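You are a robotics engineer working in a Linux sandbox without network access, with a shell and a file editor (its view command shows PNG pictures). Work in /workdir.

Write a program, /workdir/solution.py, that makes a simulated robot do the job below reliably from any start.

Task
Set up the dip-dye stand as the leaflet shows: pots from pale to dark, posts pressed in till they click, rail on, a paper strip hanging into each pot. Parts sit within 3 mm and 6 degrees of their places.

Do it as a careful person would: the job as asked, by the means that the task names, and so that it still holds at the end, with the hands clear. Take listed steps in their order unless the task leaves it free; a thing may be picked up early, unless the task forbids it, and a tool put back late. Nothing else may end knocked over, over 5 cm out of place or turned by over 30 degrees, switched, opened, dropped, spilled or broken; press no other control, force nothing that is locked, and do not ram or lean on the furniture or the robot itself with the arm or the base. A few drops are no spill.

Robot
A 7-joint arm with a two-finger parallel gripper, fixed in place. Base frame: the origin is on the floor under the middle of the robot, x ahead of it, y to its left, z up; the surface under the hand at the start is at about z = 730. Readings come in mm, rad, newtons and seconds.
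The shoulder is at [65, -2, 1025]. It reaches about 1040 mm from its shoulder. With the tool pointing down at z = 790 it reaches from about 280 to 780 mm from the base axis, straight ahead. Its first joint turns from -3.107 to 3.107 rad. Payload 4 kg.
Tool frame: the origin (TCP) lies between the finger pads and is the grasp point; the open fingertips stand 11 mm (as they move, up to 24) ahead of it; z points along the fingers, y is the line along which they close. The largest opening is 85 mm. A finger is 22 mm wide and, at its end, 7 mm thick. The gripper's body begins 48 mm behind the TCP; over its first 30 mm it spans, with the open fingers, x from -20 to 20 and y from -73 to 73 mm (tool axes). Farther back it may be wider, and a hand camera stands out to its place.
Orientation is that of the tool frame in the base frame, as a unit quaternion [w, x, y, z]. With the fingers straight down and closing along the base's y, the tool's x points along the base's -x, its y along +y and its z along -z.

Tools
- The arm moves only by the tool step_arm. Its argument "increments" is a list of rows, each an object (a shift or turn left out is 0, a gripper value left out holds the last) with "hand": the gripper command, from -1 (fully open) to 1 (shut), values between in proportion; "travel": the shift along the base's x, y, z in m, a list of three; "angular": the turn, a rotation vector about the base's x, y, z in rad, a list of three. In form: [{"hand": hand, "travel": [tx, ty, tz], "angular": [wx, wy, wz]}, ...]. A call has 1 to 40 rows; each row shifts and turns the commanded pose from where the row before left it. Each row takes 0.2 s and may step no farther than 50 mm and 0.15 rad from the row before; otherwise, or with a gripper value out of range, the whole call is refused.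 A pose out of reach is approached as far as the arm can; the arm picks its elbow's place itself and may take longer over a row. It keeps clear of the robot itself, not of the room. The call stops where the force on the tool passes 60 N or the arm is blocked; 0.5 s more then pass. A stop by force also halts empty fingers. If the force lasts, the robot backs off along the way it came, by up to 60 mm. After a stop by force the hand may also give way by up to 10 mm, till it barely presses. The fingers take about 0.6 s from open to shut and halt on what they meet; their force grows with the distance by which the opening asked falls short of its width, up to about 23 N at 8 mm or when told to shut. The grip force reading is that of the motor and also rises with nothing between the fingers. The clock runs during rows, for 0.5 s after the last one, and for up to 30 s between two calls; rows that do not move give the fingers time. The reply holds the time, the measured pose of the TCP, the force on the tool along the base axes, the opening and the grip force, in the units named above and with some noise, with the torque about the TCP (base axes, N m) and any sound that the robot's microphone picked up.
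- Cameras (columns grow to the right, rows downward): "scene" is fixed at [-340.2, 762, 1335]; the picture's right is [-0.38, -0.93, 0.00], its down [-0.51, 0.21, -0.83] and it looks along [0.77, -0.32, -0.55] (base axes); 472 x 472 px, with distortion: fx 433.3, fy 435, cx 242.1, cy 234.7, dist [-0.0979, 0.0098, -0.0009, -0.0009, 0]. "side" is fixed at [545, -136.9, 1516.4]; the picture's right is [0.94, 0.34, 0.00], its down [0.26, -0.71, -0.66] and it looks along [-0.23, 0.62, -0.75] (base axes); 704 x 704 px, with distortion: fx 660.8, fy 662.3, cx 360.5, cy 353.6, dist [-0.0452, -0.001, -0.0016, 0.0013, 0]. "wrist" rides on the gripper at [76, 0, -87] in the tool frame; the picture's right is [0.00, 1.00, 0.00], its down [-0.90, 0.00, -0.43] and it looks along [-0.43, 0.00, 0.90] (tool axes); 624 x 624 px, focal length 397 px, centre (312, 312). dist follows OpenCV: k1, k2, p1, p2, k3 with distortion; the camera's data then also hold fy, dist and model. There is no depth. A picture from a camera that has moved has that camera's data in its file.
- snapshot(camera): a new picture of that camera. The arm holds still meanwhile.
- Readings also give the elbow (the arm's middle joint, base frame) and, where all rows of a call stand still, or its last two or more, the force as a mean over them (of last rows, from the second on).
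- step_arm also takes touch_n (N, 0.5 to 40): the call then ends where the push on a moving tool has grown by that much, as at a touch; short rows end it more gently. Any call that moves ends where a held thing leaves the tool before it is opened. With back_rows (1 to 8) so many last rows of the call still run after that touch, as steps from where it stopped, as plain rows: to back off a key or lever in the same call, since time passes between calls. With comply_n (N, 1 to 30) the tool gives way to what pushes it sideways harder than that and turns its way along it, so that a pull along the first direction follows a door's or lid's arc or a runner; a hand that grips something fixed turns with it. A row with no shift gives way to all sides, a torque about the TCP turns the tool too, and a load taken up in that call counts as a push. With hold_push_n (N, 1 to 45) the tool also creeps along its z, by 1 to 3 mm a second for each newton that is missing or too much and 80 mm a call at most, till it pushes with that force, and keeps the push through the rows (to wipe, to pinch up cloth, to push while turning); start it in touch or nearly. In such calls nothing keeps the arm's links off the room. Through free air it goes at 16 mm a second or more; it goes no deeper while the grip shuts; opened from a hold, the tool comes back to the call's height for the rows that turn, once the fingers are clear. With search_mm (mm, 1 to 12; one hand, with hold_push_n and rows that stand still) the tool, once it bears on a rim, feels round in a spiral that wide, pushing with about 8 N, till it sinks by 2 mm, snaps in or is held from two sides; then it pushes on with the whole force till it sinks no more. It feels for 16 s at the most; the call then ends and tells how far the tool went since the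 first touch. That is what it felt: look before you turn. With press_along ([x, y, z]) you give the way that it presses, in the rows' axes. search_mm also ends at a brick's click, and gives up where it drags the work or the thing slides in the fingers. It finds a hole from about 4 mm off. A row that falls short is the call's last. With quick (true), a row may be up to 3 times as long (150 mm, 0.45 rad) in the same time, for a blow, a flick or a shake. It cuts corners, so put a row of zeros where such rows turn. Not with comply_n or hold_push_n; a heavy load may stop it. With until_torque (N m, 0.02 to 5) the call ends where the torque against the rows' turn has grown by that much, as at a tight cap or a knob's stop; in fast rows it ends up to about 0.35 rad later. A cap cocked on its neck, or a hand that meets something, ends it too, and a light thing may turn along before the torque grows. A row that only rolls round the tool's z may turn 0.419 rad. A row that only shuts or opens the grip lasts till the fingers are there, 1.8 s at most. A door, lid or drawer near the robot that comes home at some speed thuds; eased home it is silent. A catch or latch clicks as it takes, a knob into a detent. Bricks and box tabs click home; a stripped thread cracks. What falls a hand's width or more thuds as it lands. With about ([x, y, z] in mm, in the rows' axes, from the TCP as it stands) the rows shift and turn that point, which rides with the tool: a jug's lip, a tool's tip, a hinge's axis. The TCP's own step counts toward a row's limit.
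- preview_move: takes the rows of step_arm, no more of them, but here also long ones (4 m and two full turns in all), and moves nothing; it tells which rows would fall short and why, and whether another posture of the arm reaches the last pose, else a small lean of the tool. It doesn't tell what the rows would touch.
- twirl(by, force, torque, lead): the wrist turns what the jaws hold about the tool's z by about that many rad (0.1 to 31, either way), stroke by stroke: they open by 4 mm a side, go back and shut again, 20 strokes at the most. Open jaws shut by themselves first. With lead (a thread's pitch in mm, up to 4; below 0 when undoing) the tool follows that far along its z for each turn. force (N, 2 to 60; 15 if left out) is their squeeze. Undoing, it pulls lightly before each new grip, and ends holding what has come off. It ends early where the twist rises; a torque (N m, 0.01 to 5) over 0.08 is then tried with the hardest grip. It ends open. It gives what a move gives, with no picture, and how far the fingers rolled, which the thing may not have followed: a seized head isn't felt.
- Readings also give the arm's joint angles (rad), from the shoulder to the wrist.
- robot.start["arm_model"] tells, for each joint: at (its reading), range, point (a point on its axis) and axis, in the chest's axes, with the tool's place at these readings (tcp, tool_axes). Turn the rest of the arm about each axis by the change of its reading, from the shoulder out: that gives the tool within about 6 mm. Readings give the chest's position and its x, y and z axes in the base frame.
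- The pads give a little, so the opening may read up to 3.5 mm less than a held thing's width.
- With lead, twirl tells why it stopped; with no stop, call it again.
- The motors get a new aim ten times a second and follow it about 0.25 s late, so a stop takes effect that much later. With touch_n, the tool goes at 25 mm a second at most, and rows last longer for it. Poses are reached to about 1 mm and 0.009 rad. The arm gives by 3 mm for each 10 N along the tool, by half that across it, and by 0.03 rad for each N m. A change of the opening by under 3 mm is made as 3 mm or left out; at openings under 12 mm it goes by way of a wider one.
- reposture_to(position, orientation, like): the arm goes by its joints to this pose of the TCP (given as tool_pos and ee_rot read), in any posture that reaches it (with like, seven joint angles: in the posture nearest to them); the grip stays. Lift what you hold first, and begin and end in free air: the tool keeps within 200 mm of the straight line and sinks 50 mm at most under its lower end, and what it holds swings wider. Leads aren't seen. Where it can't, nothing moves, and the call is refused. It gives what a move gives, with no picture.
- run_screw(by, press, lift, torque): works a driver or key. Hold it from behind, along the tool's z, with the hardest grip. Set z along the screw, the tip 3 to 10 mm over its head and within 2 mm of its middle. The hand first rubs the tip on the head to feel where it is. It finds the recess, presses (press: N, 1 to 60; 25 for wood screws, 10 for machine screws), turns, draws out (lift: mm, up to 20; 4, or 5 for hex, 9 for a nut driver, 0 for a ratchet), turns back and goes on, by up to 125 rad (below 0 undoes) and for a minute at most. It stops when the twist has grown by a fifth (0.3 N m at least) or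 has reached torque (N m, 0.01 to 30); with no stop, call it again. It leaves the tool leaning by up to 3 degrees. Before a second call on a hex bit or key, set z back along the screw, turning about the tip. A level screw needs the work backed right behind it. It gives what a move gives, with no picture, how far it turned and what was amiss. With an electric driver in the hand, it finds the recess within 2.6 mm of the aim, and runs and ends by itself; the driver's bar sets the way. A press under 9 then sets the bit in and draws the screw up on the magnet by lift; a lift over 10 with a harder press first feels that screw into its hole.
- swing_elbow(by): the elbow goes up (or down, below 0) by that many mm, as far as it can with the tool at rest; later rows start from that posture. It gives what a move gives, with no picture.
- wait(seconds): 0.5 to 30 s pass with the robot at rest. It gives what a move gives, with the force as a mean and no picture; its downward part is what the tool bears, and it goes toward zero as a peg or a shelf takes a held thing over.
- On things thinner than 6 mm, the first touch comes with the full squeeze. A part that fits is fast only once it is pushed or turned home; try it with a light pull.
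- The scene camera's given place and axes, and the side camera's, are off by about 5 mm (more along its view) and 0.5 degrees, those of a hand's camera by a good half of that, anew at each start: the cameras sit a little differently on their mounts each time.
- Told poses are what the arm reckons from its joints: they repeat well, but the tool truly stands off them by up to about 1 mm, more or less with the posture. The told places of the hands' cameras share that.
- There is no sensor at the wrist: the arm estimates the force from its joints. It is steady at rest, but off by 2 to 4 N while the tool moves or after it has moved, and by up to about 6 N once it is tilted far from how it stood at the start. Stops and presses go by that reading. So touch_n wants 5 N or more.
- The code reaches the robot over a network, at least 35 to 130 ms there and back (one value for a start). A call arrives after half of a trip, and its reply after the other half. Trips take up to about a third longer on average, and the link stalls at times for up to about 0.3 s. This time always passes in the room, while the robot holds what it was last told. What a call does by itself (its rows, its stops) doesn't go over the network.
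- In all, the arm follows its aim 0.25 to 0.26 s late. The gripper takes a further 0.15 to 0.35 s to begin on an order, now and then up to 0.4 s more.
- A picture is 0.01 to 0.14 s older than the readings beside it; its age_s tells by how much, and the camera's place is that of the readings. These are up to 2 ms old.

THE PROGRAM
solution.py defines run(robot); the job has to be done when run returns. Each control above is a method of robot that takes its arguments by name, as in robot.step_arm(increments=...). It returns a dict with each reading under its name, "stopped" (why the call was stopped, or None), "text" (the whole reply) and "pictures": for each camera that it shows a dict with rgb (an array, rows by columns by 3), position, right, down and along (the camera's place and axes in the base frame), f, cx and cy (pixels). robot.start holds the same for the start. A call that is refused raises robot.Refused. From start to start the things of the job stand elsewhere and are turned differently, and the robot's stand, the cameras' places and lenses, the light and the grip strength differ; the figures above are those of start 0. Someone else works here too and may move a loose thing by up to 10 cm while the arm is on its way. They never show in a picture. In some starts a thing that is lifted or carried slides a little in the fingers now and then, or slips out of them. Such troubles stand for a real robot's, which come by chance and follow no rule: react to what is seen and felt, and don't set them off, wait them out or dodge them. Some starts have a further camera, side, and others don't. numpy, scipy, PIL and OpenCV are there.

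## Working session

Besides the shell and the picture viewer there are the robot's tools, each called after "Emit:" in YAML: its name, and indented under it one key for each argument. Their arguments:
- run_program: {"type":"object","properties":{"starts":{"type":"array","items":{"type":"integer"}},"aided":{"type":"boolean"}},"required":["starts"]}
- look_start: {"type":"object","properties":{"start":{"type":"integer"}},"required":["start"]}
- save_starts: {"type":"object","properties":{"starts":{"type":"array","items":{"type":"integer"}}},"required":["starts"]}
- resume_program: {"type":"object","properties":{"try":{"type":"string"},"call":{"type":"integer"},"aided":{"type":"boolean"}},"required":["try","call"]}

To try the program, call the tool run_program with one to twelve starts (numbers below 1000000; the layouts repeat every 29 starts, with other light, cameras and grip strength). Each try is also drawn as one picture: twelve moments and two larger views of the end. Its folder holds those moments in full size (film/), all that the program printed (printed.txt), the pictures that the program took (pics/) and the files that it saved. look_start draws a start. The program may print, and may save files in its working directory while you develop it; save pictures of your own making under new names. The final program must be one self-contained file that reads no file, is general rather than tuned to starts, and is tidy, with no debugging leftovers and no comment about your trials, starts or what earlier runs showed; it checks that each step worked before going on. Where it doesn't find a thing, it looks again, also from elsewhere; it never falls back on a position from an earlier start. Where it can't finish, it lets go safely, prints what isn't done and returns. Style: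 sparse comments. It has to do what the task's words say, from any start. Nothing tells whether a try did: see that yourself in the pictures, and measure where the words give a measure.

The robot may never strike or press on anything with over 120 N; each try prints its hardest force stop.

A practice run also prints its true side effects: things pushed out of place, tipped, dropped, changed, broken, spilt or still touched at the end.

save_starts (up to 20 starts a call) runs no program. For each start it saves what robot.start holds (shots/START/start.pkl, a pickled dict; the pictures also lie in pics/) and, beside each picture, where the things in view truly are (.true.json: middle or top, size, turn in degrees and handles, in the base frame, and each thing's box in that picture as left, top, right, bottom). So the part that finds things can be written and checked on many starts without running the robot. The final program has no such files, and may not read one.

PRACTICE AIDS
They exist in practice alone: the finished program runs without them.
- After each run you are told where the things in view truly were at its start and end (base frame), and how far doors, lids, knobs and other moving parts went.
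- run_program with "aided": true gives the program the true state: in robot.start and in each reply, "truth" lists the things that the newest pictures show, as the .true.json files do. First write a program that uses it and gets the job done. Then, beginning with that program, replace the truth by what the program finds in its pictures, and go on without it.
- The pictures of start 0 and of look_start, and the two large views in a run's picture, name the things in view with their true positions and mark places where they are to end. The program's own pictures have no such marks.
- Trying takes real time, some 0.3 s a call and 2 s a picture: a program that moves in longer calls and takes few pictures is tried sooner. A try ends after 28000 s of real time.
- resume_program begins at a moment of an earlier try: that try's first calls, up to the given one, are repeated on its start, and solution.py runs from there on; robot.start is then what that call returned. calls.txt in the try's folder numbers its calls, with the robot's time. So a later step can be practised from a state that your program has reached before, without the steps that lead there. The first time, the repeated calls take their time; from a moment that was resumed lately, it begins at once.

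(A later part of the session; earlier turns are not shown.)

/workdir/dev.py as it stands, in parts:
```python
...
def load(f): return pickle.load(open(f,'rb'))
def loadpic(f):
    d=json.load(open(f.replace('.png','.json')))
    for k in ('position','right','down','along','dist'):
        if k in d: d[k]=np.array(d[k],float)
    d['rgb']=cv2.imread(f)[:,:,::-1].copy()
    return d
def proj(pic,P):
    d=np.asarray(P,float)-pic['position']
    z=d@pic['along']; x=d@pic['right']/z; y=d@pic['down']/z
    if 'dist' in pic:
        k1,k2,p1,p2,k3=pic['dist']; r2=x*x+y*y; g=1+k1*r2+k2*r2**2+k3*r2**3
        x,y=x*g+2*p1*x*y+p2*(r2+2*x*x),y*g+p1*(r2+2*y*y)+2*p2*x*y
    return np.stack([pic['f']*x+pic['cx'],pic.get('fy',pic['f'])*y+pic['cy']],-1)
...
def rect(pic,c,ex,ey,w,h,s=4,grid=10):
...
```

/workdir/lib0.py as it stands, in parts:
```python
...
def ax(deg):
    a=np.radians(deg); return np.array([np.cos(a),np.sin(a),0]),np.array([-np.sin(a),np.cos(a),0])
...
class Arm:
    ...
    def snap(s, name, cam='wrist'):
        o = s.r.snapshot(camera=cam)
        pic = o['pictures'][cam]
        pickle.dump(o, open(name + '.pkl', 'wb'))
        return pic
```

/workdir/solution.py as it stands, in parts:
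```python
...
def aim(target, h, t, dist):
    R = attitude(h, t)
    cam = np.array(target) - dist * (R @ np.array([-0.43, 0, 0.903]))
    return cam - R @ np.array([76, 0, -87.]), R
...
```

View /workdir/pics/a.png

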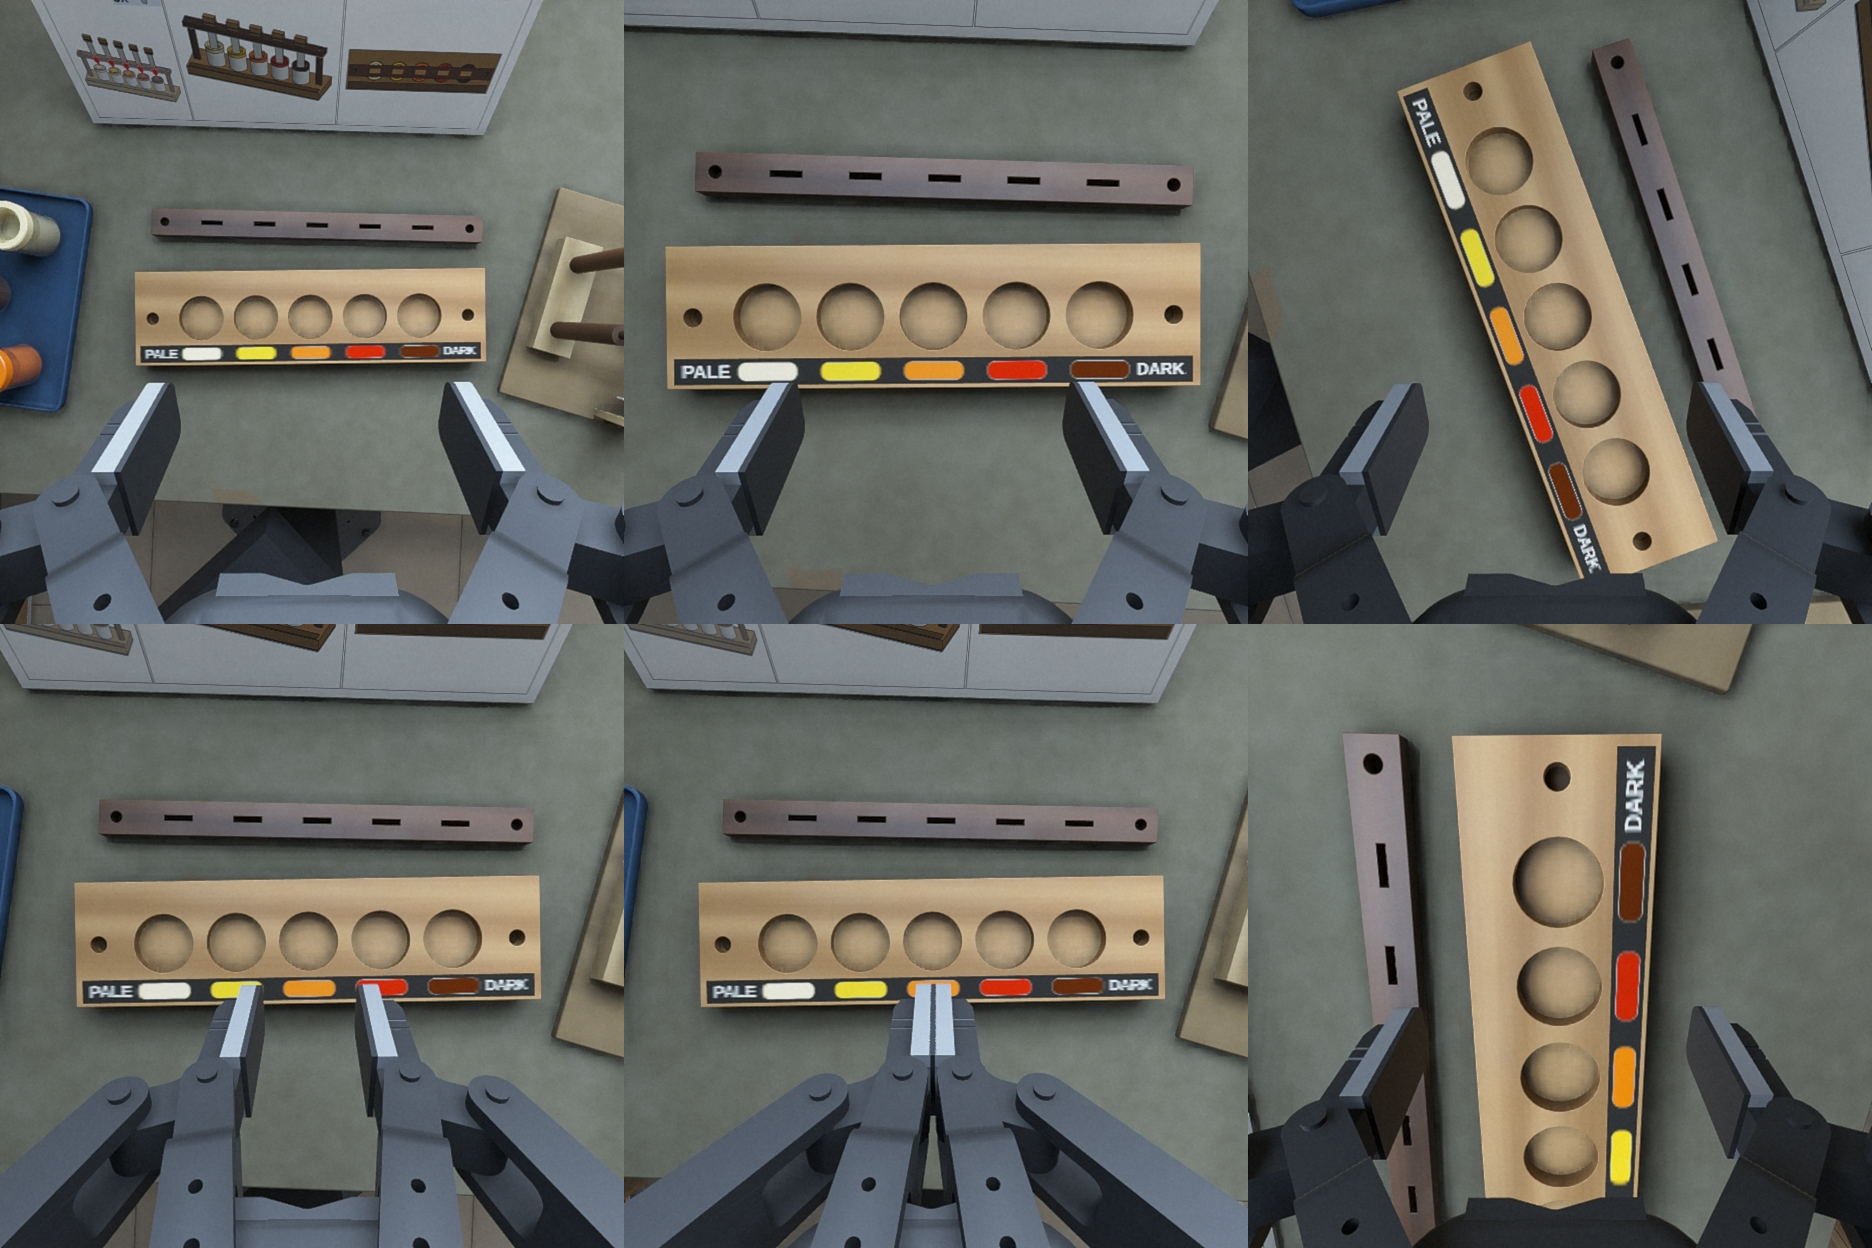

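```bash
cd /workdir; cat > cal1.py <<'E'
from dev import *
from scipy.optimize import least_squares
from scipy.spatial.transform import Rotation as Rot
import sys
def circle(cx,cy,r,n):
    a=np.arange(n)*2*np.pi/n; N=np.c_[np.cos(a),np.sin(a)]
    return np.array([cx,cy])+r*N,N
def box(cx,cy,w,h,step,m=3):
    P=[];N=[]
    for s in(-1,1):
        x=np.linspace(-w/2+m,w/2-m,max(2,int(w/step))); P.append(np.c_[cx+x,np.full(len(x),cy+s*h/2)]);N.append(np.tile([0,s],(len(x),1)))
        y=np.linspace(-h/2+min(m,h/3),h/2-min(m,h/3),max(2,int(h/step))); P.append(np.c_[np.full(len(y),cx+s*w/2),cy+y]);N.append(np.tile([s,0],(len(y),1)))
    return np.vstack(P),np.vstack(N)
G0=dict(rr=23,pitch=56,hx=162,hr=6.3,lw=350,lh=18,ly=-36,bw=360,bh=96,rhx=162,rhr=4.7,sw=23,sh=5,rw=352,rh=28,rp=56)
def model(g):
    b=[circle(i*g['pitch'],0,g['rr'],32) for i in range(-2,3)]+[circle(s*g['hx'],0,g['hr'],16) for s in(-1,1)]+[box(0,g['ly'],g['lw'],g['lh'],8),box(0,0,g['bw'],g['bh'],8)]
    r=[circle(s*g['rhx'],0,g['rhr'],16) for s in(-1,1)]+[box(i*g['rp'],0,g['sw'],g['sh'],3) for i in range(-2,3)]
    return [(np.vstack([x[0] for x in m]),np.vstack([x[1] for x in m])) for m in(b,r)]
def fixed_model(g):
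    (b0,_),(r0,_)=model(G0)
    return model(g)
def cam(pic,c):
    M=np.c_[pic['right'],pic['down'],pic['along']]
    U,_,V=np.linalg.svd(M);M=U@V
    M2=M@Rot.from_rotvec(c[:3]).as_matrix()
    return dict(position=pic['position']+M@c[3:6],right=M2[:,0],down=M2[:,1],along=M2[:,2],f=pic['f']*(1+c[6]),fy=pic['f']*(1+c[6]+c[10]),cx=pic['cx']+c[7],cy=pic['cy']+c[8],dist=np.array([c[9],0,0,0,0]),rgb=pic['rgb'])
def world(P,pose,z):
    c,s=np.cos(pose[2]),np.sin(pose[2])
    return np.c_[pose[0]+c*P[:,0]-s*P[:,1],pose[1]+s*P[:,0]+c*P[:,1],np.full(len(P),z)]
def edges(pic,uv,n,reach):
    im=cv2.GaussianBlur(pic['rgb'].astype(np.float32),(0,0),.6)
    t=np.arange(-reach-1,reach+1.01,.25)
    X=(uv[:,None]+t[None,:,None]*n[:,None]).astype(np.float32)
    pr=cv2.remap(im,X[...,0],X[...,1],cv2.INTER_CUBIC)
    g=np.linalg.norm(pr[:,4:]-pr[:,:-4],axis=2); tt=t[2:-2]
    k=g.argmax(1); ok=(k>1)&(k<len(tt)-2)&(g.max(1)>8)
    k=np.clip(k,2,len(tt)-3); i=np.arange(len(k))
    a,b,c=g[i,k-2],g[i,k],g[i,k+2]
    d=tt[k]+.5*.5*(a-c)/np.minimum(a-2*b+c,-1e-3)
    ok&=(uv.min(1)>5)&(uv.max(1)<618)&((uv[:,1]<378)|((abs(uv[:,0]-310)<120)&(uv[:,1]<565)))
    return uv+d[:,None]*n,ok
def solve(pics,poses,free,gfree,c0=None,verbose=True):
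    c=np.zeros(11) if c0 is None else c0.copy(); g=dict(G0); poses=np.array(poses,float)
    cnt=[len(m[0]) for m in model(G0)]
    def geom(g):
        # keep the sample counts fixed
        out=[]
        base=model(G0)
        for j in range(2):
            P=base[j][0].copy()
            for k in g:
                if g[k]!=G0[k]: P=P+(g[k]-G0[k])*D[k][j]
            out.append((P,base[j][1]))
        return out
    D={k:[(a[0]-b[0])/1e-4 for a,b in zip(model({**G0,k:G0[k]+1e-4}),model(G0))] for k in G0}
    def unpack(x):
        cc=c.copy(); cc[free]=x[6:6+len(free)]
        gg=dict(g); gg.update(zip(gfree,x[6+len(free):]))
        return x[:6].reshape(2,3),cc,gg
    x=np.r_[poses.ravel(),c[free],[g[k] for k in gfree]]
    for reach in (8,5,3,2,1.5,1.5):
        ps,cc,gg=unpack(x); M=geom(gg); obs=[]
        for pic in pics:
            C=cam(pic,cc)
            for j,z in enumerate((756,742)):
                uv=proj(C,world(M[j][0],ps[j],z)); tg=proj(C,world(M[j][0]+.1*M[j][1][:,::-1]*[1,-1],ps[j],z))-uv
                n=tg[:,::-1]*[1,-1]; n/=np.linalg.norm(n,axis=1)[:,None]
                e,ok=edges(pic,uv,n,reach); obs.append((pic,j,z,e,n,ok))
        def res(x,split=False):
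            ps,cc,gg=unpack(x); M=geom(gg)
            r=[((proj(cam(pic,cc),world(M[j][0][ok],ps[j],z))-e[ok])*n[ok]).sum(1) for pic,j,z,e,n,ok in obs]
            return r if split else np.concatenate(r)
        s=least_squares(res,x,loss='cauchy',f_scale=max(.4,reach/5),x_scale='jac'); x=s.x
    ps,cc,gg=unpack(x)
    if verbose:
        print('rot deg',np.degrees(cc[:3]).round(2),'t',cc[3:6].round(2),'f',cc[6].round(4),'c',cc[7:9].round(2),'k1',cc[9].round(4),'fy',cc[10].round(4))
        print(' poses',ps[:,:2].round(2).tolist(),np.degrees(ps[:,2]).round(2),{k:round(float(gg[k]),2) for k in gfree})
        print(' mad',round(np.median(abs(res(x))),3),[round(float(np.median(abs(r))),2) for r in res(x,True)[::2]])
    return ps,cc,gg
if __name__=='__main__':
  for R,n,poses in(('runs/004_start1/',11,[[354,354,np.radians(-42)],[424,421,np.radians(-44)]]),('runs/004_start28/',8,[[455,429,np.radians(-44)],[544,492,np.radians(-38)]])):
    pics=[load(R+'cal%d.pkl'%i)['pictures']['wrist'] for i in range(n)]
    gf=[k for k in G0 if k not in('bw',)]
    ps,c,g=solve(pics,poses,[0,1,2,3,4,5,6],[])
    solve(pics,ps,[0,1,2,3,4,5],gf,c*[1,1,1,1,1,1,0,0,0,0,0])
    solve(pics,ps,[0,1,2,3,4,5,6],gf,c)
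    solve(pics,ps,list(range(11)),gf,c)
E
time python3 cal1.py
```

```text
rot deg [-0.06  0.07  0.03] t [ 0.66 -3.14 -8.2 ] f -0.0011 c [0. 0.] k1 0.0 fy 0.0
 poses [[353.88, 354.26], [426.28, 423.07]] [-41.53 -44.76] {}
 mad 0.357 [0.22, 0.34, 0.42, 0.46, 0.33, 0.36, 0.4, 0.68, 0.22, 0.34, 0.25]
rot deg [-0.07  0.03  0.03] t [ 0.85 -3.21 -8.58] f -0.0 c [0. 0.] k1 0.0 fy 0.0
 poses [[353.92, 354.37], [426.33, 423.22]] [-41.53 -43.53] {'rr': 22.86, 'pitch': 56.03, 'hx': 162.2, 'hr': 6.35, 'lw': 350.24, 'lh': 17.62, 'ly': -39.24, 'bh': 96.04, 'rhx': 161.97, 'rhr': 2.53, 'sw': 23.31, 'sh': 0.0, 'rw': 4.9143012358844595e+17, 'rh': -1.7008139003552496e+16, 'rp': 56.02}
 mad 0.24 [0.18, 0.22, 0.26, 0.42, 0.18, 0.16, 0.21, 0.33, 0.24, 0.44, 0.29]
rot deg [-0.07  0.01  0.03] t [ 0.93 -3.26 -7.81] f -0.0039 c [0. 0.] k1 0.0 fy 0.0
 poses [[353.91, 354.39], [426.39, 423.26]] [-41.53 -43.54] {'rr': 22.87, 'pitch': 56.07, 'hx': 162.33, 'hr': 6.36, 'lw': 350.49, 'lh': 17.64, 'ly': -39.26, 'bh': 96.1, 'rhx': 162.06, 'rhr': 2.53, 'sw': 23.33, 'sh': 0.0, 'rw': -20130960321631.01, 'rh': -1673108280339210.5, 'rp': 56.06}
 mad 0.24 [0.23, 0.22, 0.25, 0.4, 0.18, 0.15, 0.2, 0.3, 0.22, 0.55, 0.25]
rot deg [ 0.08 -0.06  0.02] t [ 0.78 -3.27 -7.55] f -0.0049 c [-0.74 -1.17] k1 0.0003 fy -0.0002
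 poses [[353.88, 354.39], [426.41, 423.29]] [-41.52 -43.54] {'rr': 22.88, 'pitch': 56.06, 'hx': 162.31, 'hr': 6.35, 'lw': 350.54, 'lh': 17.63, 'ly': -39.25, 'bh': 96.08, 'rhx': 162.19, 'rhr': 2.57, 'sw': 23.36, 'sh': -0.0, 'rw': 1147403599607081.8, 'rh': 850678941174322.8, 'rp': 56.09}
 mad 0.23 [0.2, 0.18, 0.26, 0.41, 0.21, 0.13, 0.23, 0.29, 0.2, 0.46, 0.26]
rot deg [-0.1   0.03  0.14] t [-0.12 -2.29 -6.43] f 0.0001 c [0. 0.] k1 0.0 fy 0.0
 poses [[455.84, 428.62], [546.08, 491.06]] [-44.73 -38.35] {}
 mad 0.39 [0.26, 0.43, 0.67, 0.55, 0.51, 0.24, 0.32, 0.46]
rot deg [-0.13  0.04  0.13] t [-0.12 -2.43 -6.65] f 0.0 c [0. 0.] k1 0.0 fy 0.0
 poses [[455.9, 428.69], [546.12, 491.08]] [-44.72 -38.33] {'rr': 22.89, 'pitch': 56.06, 'hx': 162.2, 'hr': 6.38, 'lw': 350.46, 'lh': 17.81, 'ly': -36.72, 'bh': 96.08, 'rhx': 162.29, 'rhr': 4.82, 'sw': 23.11, 'sh': 5.03, 'rw': 410005273977.67, 'rh': -60798152387.82, 'rp': 56.08}
 mad 0.255 [0.14, 0.25, 0.76, 0.61, 0.35, 0.1, 0.16, 0.21]
rot deg [-0.14  0.03  0.13] t [-0.1  -2.48 -6.27] f -0.0017 c [0. 0.] k1 0.0 fy 0.0
 poses [[455.89, 428.68], [546.14, 491.09]] [-44.72 -38.34] {'rr': 22.9, 'pitch': 56.07, 'hx': 162.21, 'hr': 6.38, 'lw': 350.5, 'lh': 17.8, 'ly': -36.72, 'bh': 96.09, 'rhx': 162.31, 'rhr': 4.82, 'sw': 23.12, 'sh': 5.04, 'rw': 2269788.21, 'rh': -422505108055.04, 'rp': 56.09}
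 mad 0.255 [0.15, 0.25, 0.78, 0.6, 0.34, 0.1, 0.16, 0.21]
rot deg [-0.02 -0.01  0.12] t [-0.22 -2.59 -6.2 ] f -0.0017 c [-0.53 -1.02] k1 0.0001 fy -0.0
 poses [[455.89, 428.65], [546.16, 491.07]] [-44.71 -38.31] {'rr': 22.88, 'pitch': 56.06, 'hx': 162.21, 'hr': 6.38, 'lw': 350.56, 'lh': 17.8, 'ly': -36.7, 'bh': 96.06, 'rhx': 162.38, 'rhr': 4.8, 'sw': 23.11, 'sh': 5.04, 'rw': -1418837178189.86, 'rh': -584762747549.9, 'rp': 56.11}
 mad 0.249 [0.12, 0.23, 0.78, 0.58, 0.29, 0.09, 0.16, 0.22]
real	2m20.762s
user	2m47.826s
sys	0m3.669s
```

```bash
cd /workdir; python3 - <<'E'
from cal1 import *
c=np.r_[np.radians([0,-.02,.03]),.8,-3.25,-8.5,0,-.5,-.5,0,0]
g=lambda r,n:cam(load('runs/'+r+'/'+n+'.pkl')['pictures']['wrist'],c)
u,v=ax(-59); Z=np.array([0,0,1.])
a=rect(g('003_start1','hold2'),[564,190,800],-v,Z,120,140,6,5)
b=rect(g('004_start1','hold2'),[540,67,800],u,Z,60,140,6,5)
p=g('003_start1','pots2'); d=np.array([90,524,0])-p['position']; d[2]=0; d/=np.linalg.norm(d)
e=rect(p,[90,524,770],np.cross(d,Z),Z,70,140,6,5)
f=rect(g('003_start1','hold3'),[540,67,800],u,Z,60,140,6,5)
cv2.imwrite('pics/a.png',np.hstack([a,b,f,e]))
ims=[g('004_start1',n)['rgb'][:,:,::-1] for n in ['hold','hold2','hold3']]
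cv2.imwrite('pics/b.png',np.hstack(ims))
E
```

```text
(no output)
```

View /workdir/pics/a.png

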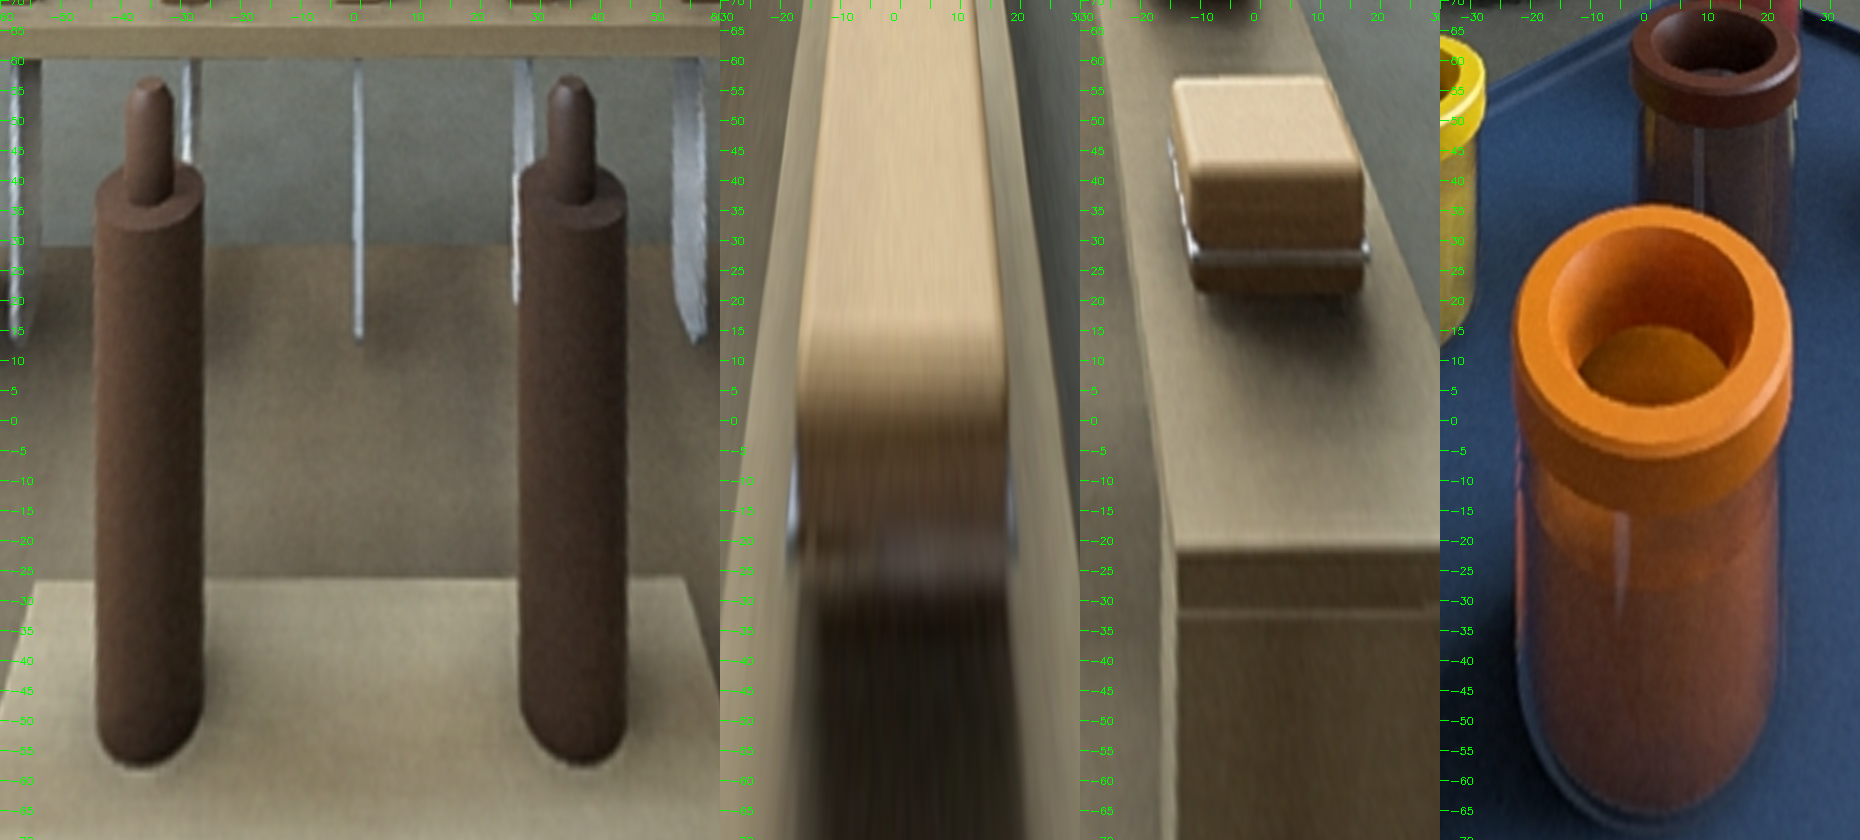

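View /workdir/pics/b.png

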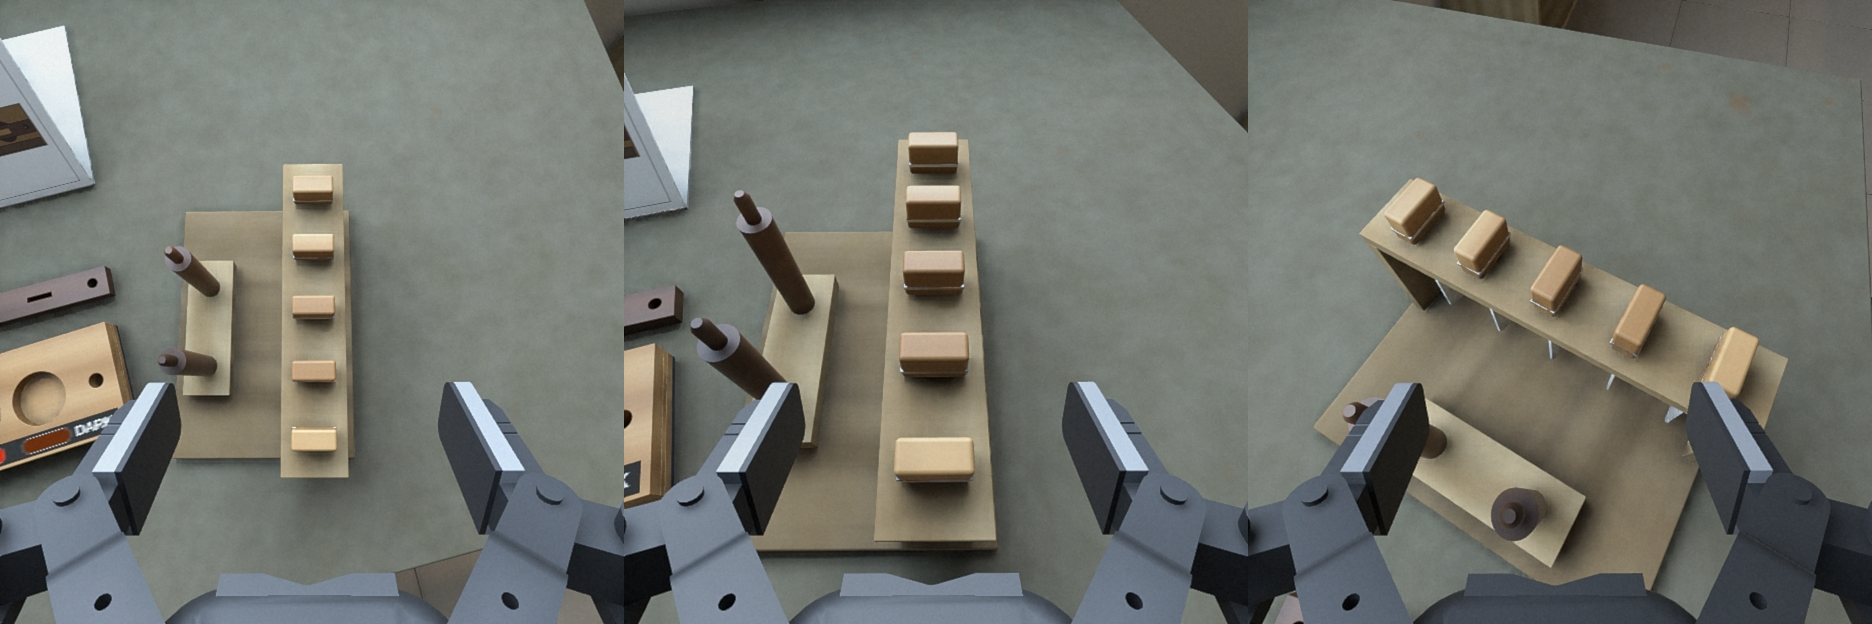

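```bash
mkdir -p /workdir/src && cd /workdir/src && cat > a_head.py <<'E'
"""Sets up the dip-dye stand: pots, posts, rail and strips, in the leaflet's order."""
import cv2
import numpy as np
from scipy.spatial.transform import Rotation

UP = np.array([0.0, 0.0, 1.0])
TABLE = 730.0
BASE_TOP = TABLE + 26
PITCH = 56.0
POST_X = 162.0
CAMERA_AT = np.array([76.0, 0.0, -87.0])
CAMERA_AXIS = np.array([-0.43, 0.0, 0.903])
SHOULDER = np.array([60.0, 0.0, 1025.0])
HAND_LENGTH = 310.0


def turn(vector):
    return Rotation.from_rotvec(vector).as_matrix()


def turn_of(matrix):
    return Rotation.from_matrix(matrix).as_rotvec()


def wrap(angle, period=2 * np.pi):
    return (angle + period / 2) % period - period / 2


def azimuth(point):
    return np.arctan2(point[1] - SHOULDER[1], point[0] - SHOULDER[0])


def attitude(heading, lean):
    """Tool axes with the camera towards heading and the fingers leaning that way."""
    c, s = np.cos(lean), np.sin(lean)
    return turn(heading * UP) @ np.array([[c, 0, s], [0, -1, 0], [s, 0, -c]])


class Pose:
    def __init__(self, p, R=None):
        self.p = np.array(p, float)
        self.R = np.eye(3) if R is None else R

    @staticmethod
    def level(x, y, z, yaw=0.0):
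        return Pose([x, y, z], turn(yaw * UP))

    def __call__(self, points):
        return np.asarray(points, float) @ self.R.T + self.p

    def __matmul__(self, other):
        return Pose(self(other.p), self.R @ other.R)

    def inverse(self):
        return Pose(-self.p @ self.R, self.R.T)

    def shifted(self, by):
        return Pose(self.p + by, self.R)

    def nudged(self, step):
        """Shifted by step[:3] and turned by step[3:], both in its own axes."""
        return Pose(self(step[:3]), self.R @ turn(step[3:6]))

    @property
    def yaw(self):
        return np.arctan2(self.R[1, 0], self.R[0, 0])

    @property
    def tilt(self):
        return np.arccos(np.clip(self.R[2, 2], -1, 1))

E
cat > b_arm.py <<'E'

class Arm:
    def __init__(self, robot):
        self.robot = robot
        self.read(robot.start)
        self.aim = self.tool

    def read(self, reply):
        w, x, y, z = reply['ee_rot']
        self.reply = reply
        self.tool = Pose(reply['tool_pos'], Rotation.from_quat([x, y, z, w]).as_matrix())
        self.width = reply['width']
        self.force = np.array(reply['ft_force'])
        return reply

    def send(self, poses, hand=None, **options):
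        rows, last = [], self.aim
        for pose in poses:
            row = {'travel': ((pose.p - last.p) / 1000).tolist(), 'angular': turn_of(pose.R @ last.R.T).tolist()}
            if hand is not None:
                row['hand'] = hand
            rows.append(row)
            last = pose
        reply = self.read(self.robot.step_arm(increments=rows, **options))
        off = np.linalg.norm(self.tool.p - last.p)
        self.aim = self.tool if reply['stopped'] or off > 6 or 'hold_push_n' in options else last
        log('  send', len(rows), options, hand, 'to', last.p.round(1), 'err', (self.tool.p - last.p).round(1), np.degrees(turn_of(self.tool.R @ last.R.T)).round(2), 'F', self.force, 'w', self.width, reply['finger_force'], np.round(reply['joint angles'], 1), extra(reply))  #DBG
        return reply

    def between(self, start, goal, step):
        """Eased poses from start to goal, turning the way that keeps the wrist off its stop."""
        def split(pose, near):
            heading = near + wrap(np.arctan2(pose.R[0, 1], -pose.R[1, 1]) - near)
            return heading, turn(-heading * UP) @ pose.R
        h0, S0 = split(start, azimuth(start.p) + 0.5)
        h1, S1 = split(goal, azimuth(goal.p) + 0.5)
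        rest = turn_of(S1 @ S0.T)
        angle = abs(h1 - h0) + np.linalg.norm(rest)
        count = max(np.linalg.norm(goal.p - start.p) / step, angle / (step * 0.003))
        count = int(np.ceil(count * 1.35)) or 1
        t = np.arange(1, count + 1) / count
        t = t - 0.35 * np.sin(2 * np.pi * t) / (2 * np.pi)
        return [Pose(start.p + s * (goal.p - start.p), turn((h0 + s * (h1 - h0)) * UP) @ turn(s * rest) @ S0) for s in t]

    def move(self, *goals, step=45.0, hand=None, **options):
        poses, last = [], self.aim
        for goal in goals:
            poses += self.between(last, goal, step)
            last = goal
        for i in range(0, len(poses), 40):
            if self.send(poses[i:i + 40], hand, **options)['stopped']:
                return False
        return np.linalg.norm(self.tool.p - last.p) < 6

    def fingers(self, opening):
        self.read(self.robot.step_arm(increments=[{'hand': hand_for(opening)}]))
        log('  fingers', opening, 'w', self.width, self.reply['finger_force'], 'F', self.force, self.tool.p, extra(self.reply))  #DBG


def hand_for(opening):
    return float(np.clip(1 - opening / 42.5, -1, 1))

E
cat > dbg.py <<'E'
import pickle, time
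LOG = open('log.txt', 'w')
np.set_printoptions(suppress=True, linewidth=200, precision=2)
def log(*a): print(*a, file=LOG, flush=True)
KNOWN = ('clock', 'tool_pos', 'ee_rot', 'ft_force', 'wrist_torque', 'width', 'finger_force', 'joint angles', 'elbow', 'chest', 'joints allow')
def extra(reply):
    return ' | '.join(l for l in reply['text'].split('\n') if not l.startswith(KNOWN))
COUNT = [0]
def keep(name, reply, **more):
    COUNT[0] += 1
    r = {k: v for k, v in reply.items() if k != 'pictures'}
    r['pictures'] = {k: {a: (cv2.imencode('.png', b)[1] if a == 'rgb' else b) for a, b in v.items()} for k, v in reply['pictures'].items()}
    r.update(more)
    pickle.dump(r, open('s%03d_%s.pkl' % (COUNT[0], name), 'wb'))
    log('  PIC', COUNT[0], name, 't', reply['clock'])
E
cat > mech.py <<'E'

def view(target, heading, lean, dist):
    R = attitude(heading, lean)
    return Pose(np.array(target) - R @ (dist * CAMERA_AXIS + CAMERA_AT), R)

def run(robot):
    a = Arm(robot)
    T = {}
    def upd(o):
        S = {}
        for t in o['truth']: S.setdefault(t['name'], []).append(t)
        for k, v in S.items():
            if len(v) >= len(T.get(k, [])): T[k] = v
    upd(robot.start)
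    def snap(n, show=None):
        o = robot.snapshot(camera='wrist'); keep(n, o); upd(o)
        if show: log('   TRUE', [(t['centre'], t['yaw'], t['tilt']) for t in o['truth'] if show in t['name']])
    d = np.radians
    def base():
        t = T['dip stand base'][0]; return Pose.level(*t['centre'][:2], BASE_TOP, d(t['yaw']))
    B = base(); h = B.yaw + np.pi / 2
    def pad(c, hd, lean):
        R = attitude(hd, lean); return Pose(np.array(c) - 5 * R[:, 2], R)
    a.move(view(B.p, h, d(15), 400)); snap('over')
    for i, name in enumerate(['cream', 'yellow', 'orange', 'red', 'brown']):
        log('POT', name)
        c = np.array(T[name + ' dye pot'][0]['centre']); c[2] = 778
        G = pad(c, azimuth(c), d(28))
        a.move(G.shifted(100 * UP), hand=hand_for(64)); snap('pot_hover', name)
        c = np.array(T[name + ' dye pot'][0]['centre']); c[2] = 778
        G = pad(c, azimuth(c), d(28))
        a.move(G.shifted(40 * UP)); a.move(G, step=20); snap('pot_at', name)
        a.fingers(0)
        a.move(G.shifted(90 * UP), step=25); snap('pot_up', name)
        B = base(); P = pad(B([(i - 2) * PITCH, 0, -10 + 44]), B.yaw + np.pi, d(28))
        a.move(P.shifted(80 * UP), P.shifted(20 * UP), step=25); snap('pot_over', name)
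        a.move(P.shifted(-5 * UP), step=3, touch_n=8); snap('pot_in', name)
        a.fingers(62)
        a.move(P.shifted(90 * UP)); snap('pot_done', name)
    for i, side in enumerate((-1, 1)):
        log('POST', side)
        def find():
            c = np.array(min((t['centre'] for t in T['rail post'] if np.linalg.norm(B.inverse()(t['centre'])) > 190), key=lambda c: np.hypot(c[0], c[1]))); c[2] = 820; return c
        c = find(); hy = d(T['rail post'][0]['yaw'] + 90)
        G = pad(c, hy, d(15))
        a.move(a.aim.shifted((940 - a.aim.p[2]) * UP), G.shifted(110 * UP), hand=hand_for(45)); snap('post_hover', 'post')
        G = pad(find(), hy, d(15))
        a.move(G.shifted(60 * UP)); a.move(G, step=20); snap('post_at', 'post')
        a.fingers(0)
        a.move(G.shifted(90 * UP), step=25); snap('post_up', 'post')
        B = base(); P = pad(B([side * POST_X, 0, 820 - 754]), B.yaw + np.pi / 2, d(15))
        a.move(P.shifted(90 * UP), P.shifted(18 * UP), step=35); snap('post_over', 'post')
        a.move(P.shifted(-5 * UP), step=2, touch_n=8); snap('post_touch', 'post')
        a.send([a.aim] * 5, hold_push_n=30, search_mm=3, press_along=[0, 0, -1]); snap('post_in', 'post')
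        a.fingers(45)
        a.move(P.shifted(100 * UP)); snap('post_done', 'post')
    log('RAIL')
    def find():
        t = T['slotted rail'][0]; c = np.array(t['centre']); c[2] = 732.5 + 24
        return Pose(c, attitude(d(t['yaw'] + 180), 0))
    G = find()
    a.move(G.shifted(170 * UP), hand=hand_for(45)); snap('rail_hover', 'slotted')
    G = find()
    a.move(G.shifted(40 * UP)); a.move(G, step=20); snap('rail_at', 'slotted')
    a.fingers(0)
    a.move(G.shifted(145 * UP), step=25); snap('rail_up', 'slotted')
    B = base(); P = Pose(B([0, 0, 85 + 26.5]), attitude(B.yaw + np.pi, 0))
    a.move(P.shifted(34 * UP), P.shifted(24 * UP), step=25); snap('rail_over', 'slotted')
    a.move(P.shifted(-3 * UP), step=2, touch_n=8); snap('rail_in', 'slotted')
    a.fingers(45)
    a.move(P.shifted(80 * UP)); snap('rail_done', 'slotted')
    for i in range(5):
        log('STRIP', i)
        def find():
            t = min((t for t in T['paper strip'] if np.linalg.norm(B.inverse()(t['centre'])) > 190), key=lambda t: np.hypot(*t['centre'][:2]))
            c = np.array(t['centre']); c[2] = 832.5 + 21.8
            return pad(c, d(t['yaw'] + 90), d(25))
        G = find()
        a.move(G.shifted(100 * UP), hand=hand_for(44)); snap('strip_hover', 'strip')
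        G = find()
        a.move(G.shifted(30 * UP)); a.move(G, step=20); snap('strip_at')
        a.fingers(0)
        a.move(G.shifted(130 * UP), step=15); snap('strip_up', 'strip')
        B = base(); P = pad(B([(i - 2) * PITCH, 0, 97 + 24.3]), B.yaw + np.pi / 2, d(25))
        a.move(P.shifted(108 * UP), P.shifted(98 * UP), step=35); snap('strip_over', 'strip')
        a.move(P.shifted(70 * UP), step=3, touch_n=6); snap('strip_tip', 'strip')
        a.move(P.shifted(-2 * UP), step=5, touch_n=6); snap('strip_in', 'strip')
        a.fingers(42)
        a.move(P.shifted(90 * UP)); snap('strip_done', 'strip')
E
cat a_head.py dbg.py b_arm.py mech.py > ../solution.py
```

```text
(no output)
```

Emit:
run_program:
  starts: [1]
  aided: true

```text
start 1: the program crashed; ended at 6 s after 2 calls; force stops 0; side effects: none; picture: runs/005_start1/film.png
truly, at the start (base frame, mm): dip stand base middle [354.0, 354.0, 743.0], turned -42.0 degrees; cream dye pot middle [198.0, 613.0, 762.0], turned -51.0 degrees; yellow dye pot middle [33.0, 594.0, 762.0], turned -51.0 degrees; orange dye pot middle [90.0, 524.0, 762.0], turned -51.0 degrees; red dye pot middle [141.0, 683.0, 762.0], turned -51.0 degrees; brown dye pot middle [115.0, 604.0, 762.0], turned -51.0 degrees; slotted rail middle [424.0, 421.0, 736.0], turned -44.0 degrees; paper strip middle [540.0, 67.0, 796.0], turned -59.0 degrees; paper strip middle [576.0, 89.0, 796.0], turned -59.0 degrees; paper strip middle [612.0, 110.0, 796.0], turned -59.0 degrees; paper strip middle [648.0, 132.0, 796.0], turned -59.0 degrees; paper strip middle [684.0, 154.0, 796.0], turned -59.0 degrees; rail post middle [534.0, 172.0, 799.0], turned -59.0 degrees; rail post middle [594.0, 208.0, 799.0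], turned -59.0 degrees; dip stand leaflet middle [539.0, 589.0, 863.0], turned -44.0 degrees; strip holder middle [589.0, 149.0, 780.0], turned -59.0 degrees
truly, at the end (base frame, mm): dip stand base middle [354.0, 354.0, 743.0], turned -42.0 degrees; cream dye pot middle [198.0, 613.0, 762.0], turned -51.0 degrees; yellow dye pot middle [33.0, 594.0, 762.0], turned -51.0 degrees; orange dye pot middle [90.0, 524.0, 762.0], turned -51.0 degrees; red dye pot middle [141.0, 683.0, 762.0], turned -51.0 degrees; brown dye pot middle [115.0, 604.0, 762.0], turned -51.0 degrees; slotted rail middle [424.0, 421.0, 736.0], turned -44.0 degrees; paper strip middle [540.0, 67.0, 796.0], turned -59.0 degrees; paper strip middle [576.0, 89.0, 796.0], turned -59.0 degrees; paper strip middle [612.0, 110.0, 796.0], turned -59.0 degrees; paper strip middle [648.0, 132.0, 796.0], turned -59.0 degrees; paper strip middle [684.0, 154.0, 796.0], turned -59.0 degrees; rail post middle [534.0, 172.0, 799.0], turned -59.0 degrees; rail post middle [594.0, 208.0, 799.0], turned -59.0 degrees; dip stand leaflet middle [539.0, 589.0, 863.0], turned -44.0 degrees; strip holder middle [589.0, 149.0, 780.0], turned -59.0 degrees
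Traceback (most recent call last):
  File "solution.py", line 172, in run
    a.move(view(B.p, h, d(15), 400)); snap('over')
                                      ~~~~^^^^^^^^
  File "solution.py", line 164, in snap
    o = robot.snapshot(camera='wrist'); keep(n, o); upd(o)
                                        ~~~~^^^^^^
  File "solution.py", line 86, in keep
    log('  PIC', COUNT[0], name, 't', reply['clock'])
                                      ~~~~~^^^^^^^^^
KeyError: 'clock'
```

```bash
cd /workdir; d=$(ls -d runs/* | tail -1); echo $d; grep -v PIC $d/log.txt | awk '/^POT orange/{s=1} /^POST/{s=0} /^STRIP 1/{s=1} !s' | cut -c1-330
```

```text
runs/005_start1
  send 26 {} None to [ 368.6  370.2 1045.7] err [ 0.  -0.3  0.2] [-0.06  0.13 -0.03] F [-1.   1.7  0.9] w 85.2 0.1 [ 1.1  0.2  0.3  1.6 -0.1  1.   0. ] 
```

```bash
cd /workdir/src; sed -i "s/log('  PIC', COUNT\[0\], name, 't', reply\['clock'\])/log('  PIC', COUNT[0], name)/" dbg.py; sed -i "s/keep(n, o); upd(o)/keep(n, o, tool=(a.tool.p, a.tool.R), width=a.width); upd(o)/" mech.py; cat a_head.py dbg.py b_arm.py mech.py > ../solution.py
```

```text
(no output)
```

Emit:
run_program:
  starts: [1]
  aided: true

```text
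start 1: the program crashed; ended at 48 s after 34 calls; force stops 0; side effects: none; picture: runs/006_start1/film.png
truly, at the start (base frame, mm): dip stand base middle [354.0, 354.0, 743.0], turned -42.0 degrees; cream dye pot middle [198.0, 613.0, 762.0], turned -51.0 degrees; yellow dye pot middle [33.0, 594.0, 762.0], turned -51.0 degrees; orange dye pot middle [90.0, 524.0, 762.0], turned -51.0 degrees; red dye pot middle [141.0, 683.0, 762.0], turned -51.0 degrees; brown dye pot middle [115.0, 604.0, 762.0], turned -51.0 degrees; slotted rail middle [424.0, 421.0, 736.0], turned -44.0 degrees; paper strip middle [540.0, 67.0, 796.0], turned -59.0 degrees; paper strip middle [576.0, 89.0, 796.0], turned -59.0 degrees; paper strip middle [612.0, 110.0, 796.0], turned -59.0 degrees; paper strip middle [648.0, 132.0, 796.0], turned -59.0 degrees; paper strip middle [684.0, 154.0, 796.0], turned -59.0 degrees; rail post middle [534.0, 172.0, 799.0], turned -59.0 degrees; rail post middle [594.0, 208.0, 799.0], turned -59.0 degrees; dip stand leaflet middle [539.0, 589.0, 863.0], turned -44.0 degrees; strip holder middle [589.0, 149.0, 780.0], turned -59.0 degrees
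truly, at the end (base frame, mm): dip stand base middle [354.0, 354.0, 743.0], turned -42.0 degrees; cream dye pot middle [270.0, 429.0, 774.0], turned 10.0 degrees; yellow dye pot middle [313.0, 391.0, 774.0], turned -5.0 degrees; orange dye pot middle [90.0, 524.0, 762.0], turned -51.0 degrees; red dye pot middle [141.0, 683.0, 762.0], turned -51.0 degrees; brown dye pot middle [115.0, 604.0, 762.0], turned -51.0 degrees; slotted rail middle [424.0, 421.0, 736.0], turned -44.0 degrees; paper strip middle [540.0, 67.0, 796.0], turned -59.0 degrees; paper strip middle [576.0, 89.0, 796.0], turned -59.0 degrees; paper strip middle [612.0, 110.0, 796.0], turned -59.0 degrees; paper strip middle [648.0, 132.0, 796.0], turned -59.0 degrees; paper strip middle [684.0, 154.0, 796.0], turned -59.0 degrees; rail post middle [534.0, 172.0, 799.0], turned -59.0 degrees; rail post middle [594.0, 208.0, 799.0], turned -59.0 degrees; dye tray middle [115.0, 604.0, 736.0], turned -51.0 degrees; orange t-shirt middle [69.0, 922.0, 766.0], its own corners (two of the hem, then the upper outer ends) [[128.0, 869.0, 735.0], [71.0, 914.0, 735.0], [104.0, 1026.0, 735.0], [53.0, 829.0, 735.0]], the middle of its top edge [26.0, 998.0, 739.0], 21% lying open
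Traceback (most recent call last):
  File "solution.py", line 177, in run
    a.move(G.shifted(100 * UP), hand=hand_for(64)); snap('pot_hover', name)
                                                    ~~~~^^^^^^^^^^^^^^^^^^^
  File "solution.py", line 165, in snap
    if show: log('   TRUE', [(t['centre'], t['yaw'], t['tilt']) for t in o['truth'] if show in t['name']])
                                           ~^^^^^^^
KeyError: 'yaw'
```

```bash
cd /workdir; d=$(ls -d runs/* | tail -1); echo $d; grep -v PIC $d/log.txt | awk '/^POT yellow/{s=1} /^POST/{s=0} /^STRIP 1/{s=1} !s' | cut -c1-400 | sed 's/  */ /g'
```

```text
runs/006_start1
 send 26 {} None to [ 368.6 370.2 1045.7] err [ 0. -0.3 0.2] [-0.06 0.13 -0.03] F [-1. 1.7 0.9] w 85.2 0.1 [ 1.1 0.2 0.3 1.6 -0.1 1. 0. ] 
POT cream
 send 11 {} -0.5058823529411764 to [197.5 610.7 882.4] err [-0.5 -0.7 -0.4] [ 0.16 -0.12 -0.31] F [-1.5 -0.6 0.2] w 64.0 0.2 [ 1.4 0.6 0.1 1.7 -0.1 0.3 0.1] 
 TRUE [([198.0, 613.0, 762.0], -51.0, 0)]
 send 2 {} None to [197.5 610.7 822.4] err [ 0.3 -0.6 0.5] [ 0.08 -0.12 0.02] F [ 0.1 0.1 -0.9] w 64.3 0.1 [ 1.4 0.7 0. 1.7 -0.1 0.2 0.1] 
 send 3 {} None to [197.5 610.7 782.4] err [-0.5 -0.4 -0.4] [-0.01 -0.05 0.12] F [ 1.1 -0.5 0.5] w 64.0 0.0 [ 1.4 0.8 0. 1.7 -0.1 0.1 0.1] 
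 TRUE [([198.0, 613.0, 762.0], -51.0, 0)]
 fingers 0 w 44.8 25.6 F [ 1.2 -0.5 0.5] [197.2 610.5 782.5] mean force: [1.17, -0.5, 0.56]
 send 5 {} None to [197.5 610.7 872.4] err [-0.5 -0.7 -0. ] [-0.1 -0.12 0.1 ] F [ 0.9 0.3 -1.7] w 44.8 26.3 [ 1.4 0.6 0. 1.7 -0.1 0.3 0.1] 
 TRUE [([198.0, 613.0, 852.0], -51.0, 0)]
 send 24 {} None to [272.5 427.4 814.4] err [-0.4 -0.4 -0.7] [ 0.05 -0.01 0.07] F [-1.4 1.1 -0.8] w 44.8 26.0 [ 0.3 0.9 -0.8 1.8 0.1 0.6 1.4] 
 TRUE [([270.0, 429.0, 793.0], 10.0, 0)]
 send 12 {'touch_n': 8} None to [272.5 427.4 789.4] err [-0.6 -0.5 5.4] [ 0.05 -0.01 0.07] F [-0.5 -0.3 0.2] w 44.8 25.3 [ 0.3 0.9 -0.8 1.8 0.2 0.6 1.4] stopped in row 12: the force on the tool changed by as much as was asked; the commanded pose now lies on the row's line, as far along as the tool got
 TRUE [([270.0, 429.0, 774.0], 10.0, 0)]
 fingers 62 w 62.8 0.0 F [-0.4 0. -0.6] [272. 426.9 794.9] mean force: [-0.36, -0.02, -0.42]
 send 3 {} None to [272.5 427.4 884.4] err [ 0.7 -0.1 -0. ] [-0.05 -0.21 -0.05] F [-1.8 -1.3 -1. ] w 62.8 0.1 [ 0.3 0.8 -0.9 1.7 0.1 0.8 1.4] 
 TRUE [([270.0, 429.0, 774.0], 10.0, 0)]
```

```bash
cd /workdir/src; sed -i "s/if show in t\['name'\]\]/if show in t['name'] and 'yaw' in t]/" mech.py; sed -i "s/return ' | '.join(l for l in reply\['text'\].split('\\\\n') if not l.startswith(KNOWN))/return ' | '.join(l for l in reply['text'].split('\\\\n') if not l.startswith(KNOWN + ('mean force',))).replace('the force on the tool changed by as much as was asked', 'TOUCH').replace(\"; the commanded pose now lies on the row's line, as far along as the tool got\", '')/" dbg.py; grep -n TOUCH dbg.py; cat a_head.py dbg.py b_arm.py mech.py > ../solution.py
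```

```text
7:    return ' | '.join(l for l in reply['text'].split('\n') if not l.startswith(KNOWN + ('mean force',))).replace('the force on the tool changed by as much as was asked', 'TOUCH').replace("; the commanded pose now lies on the row's line, as far along as the tool got", '')
```

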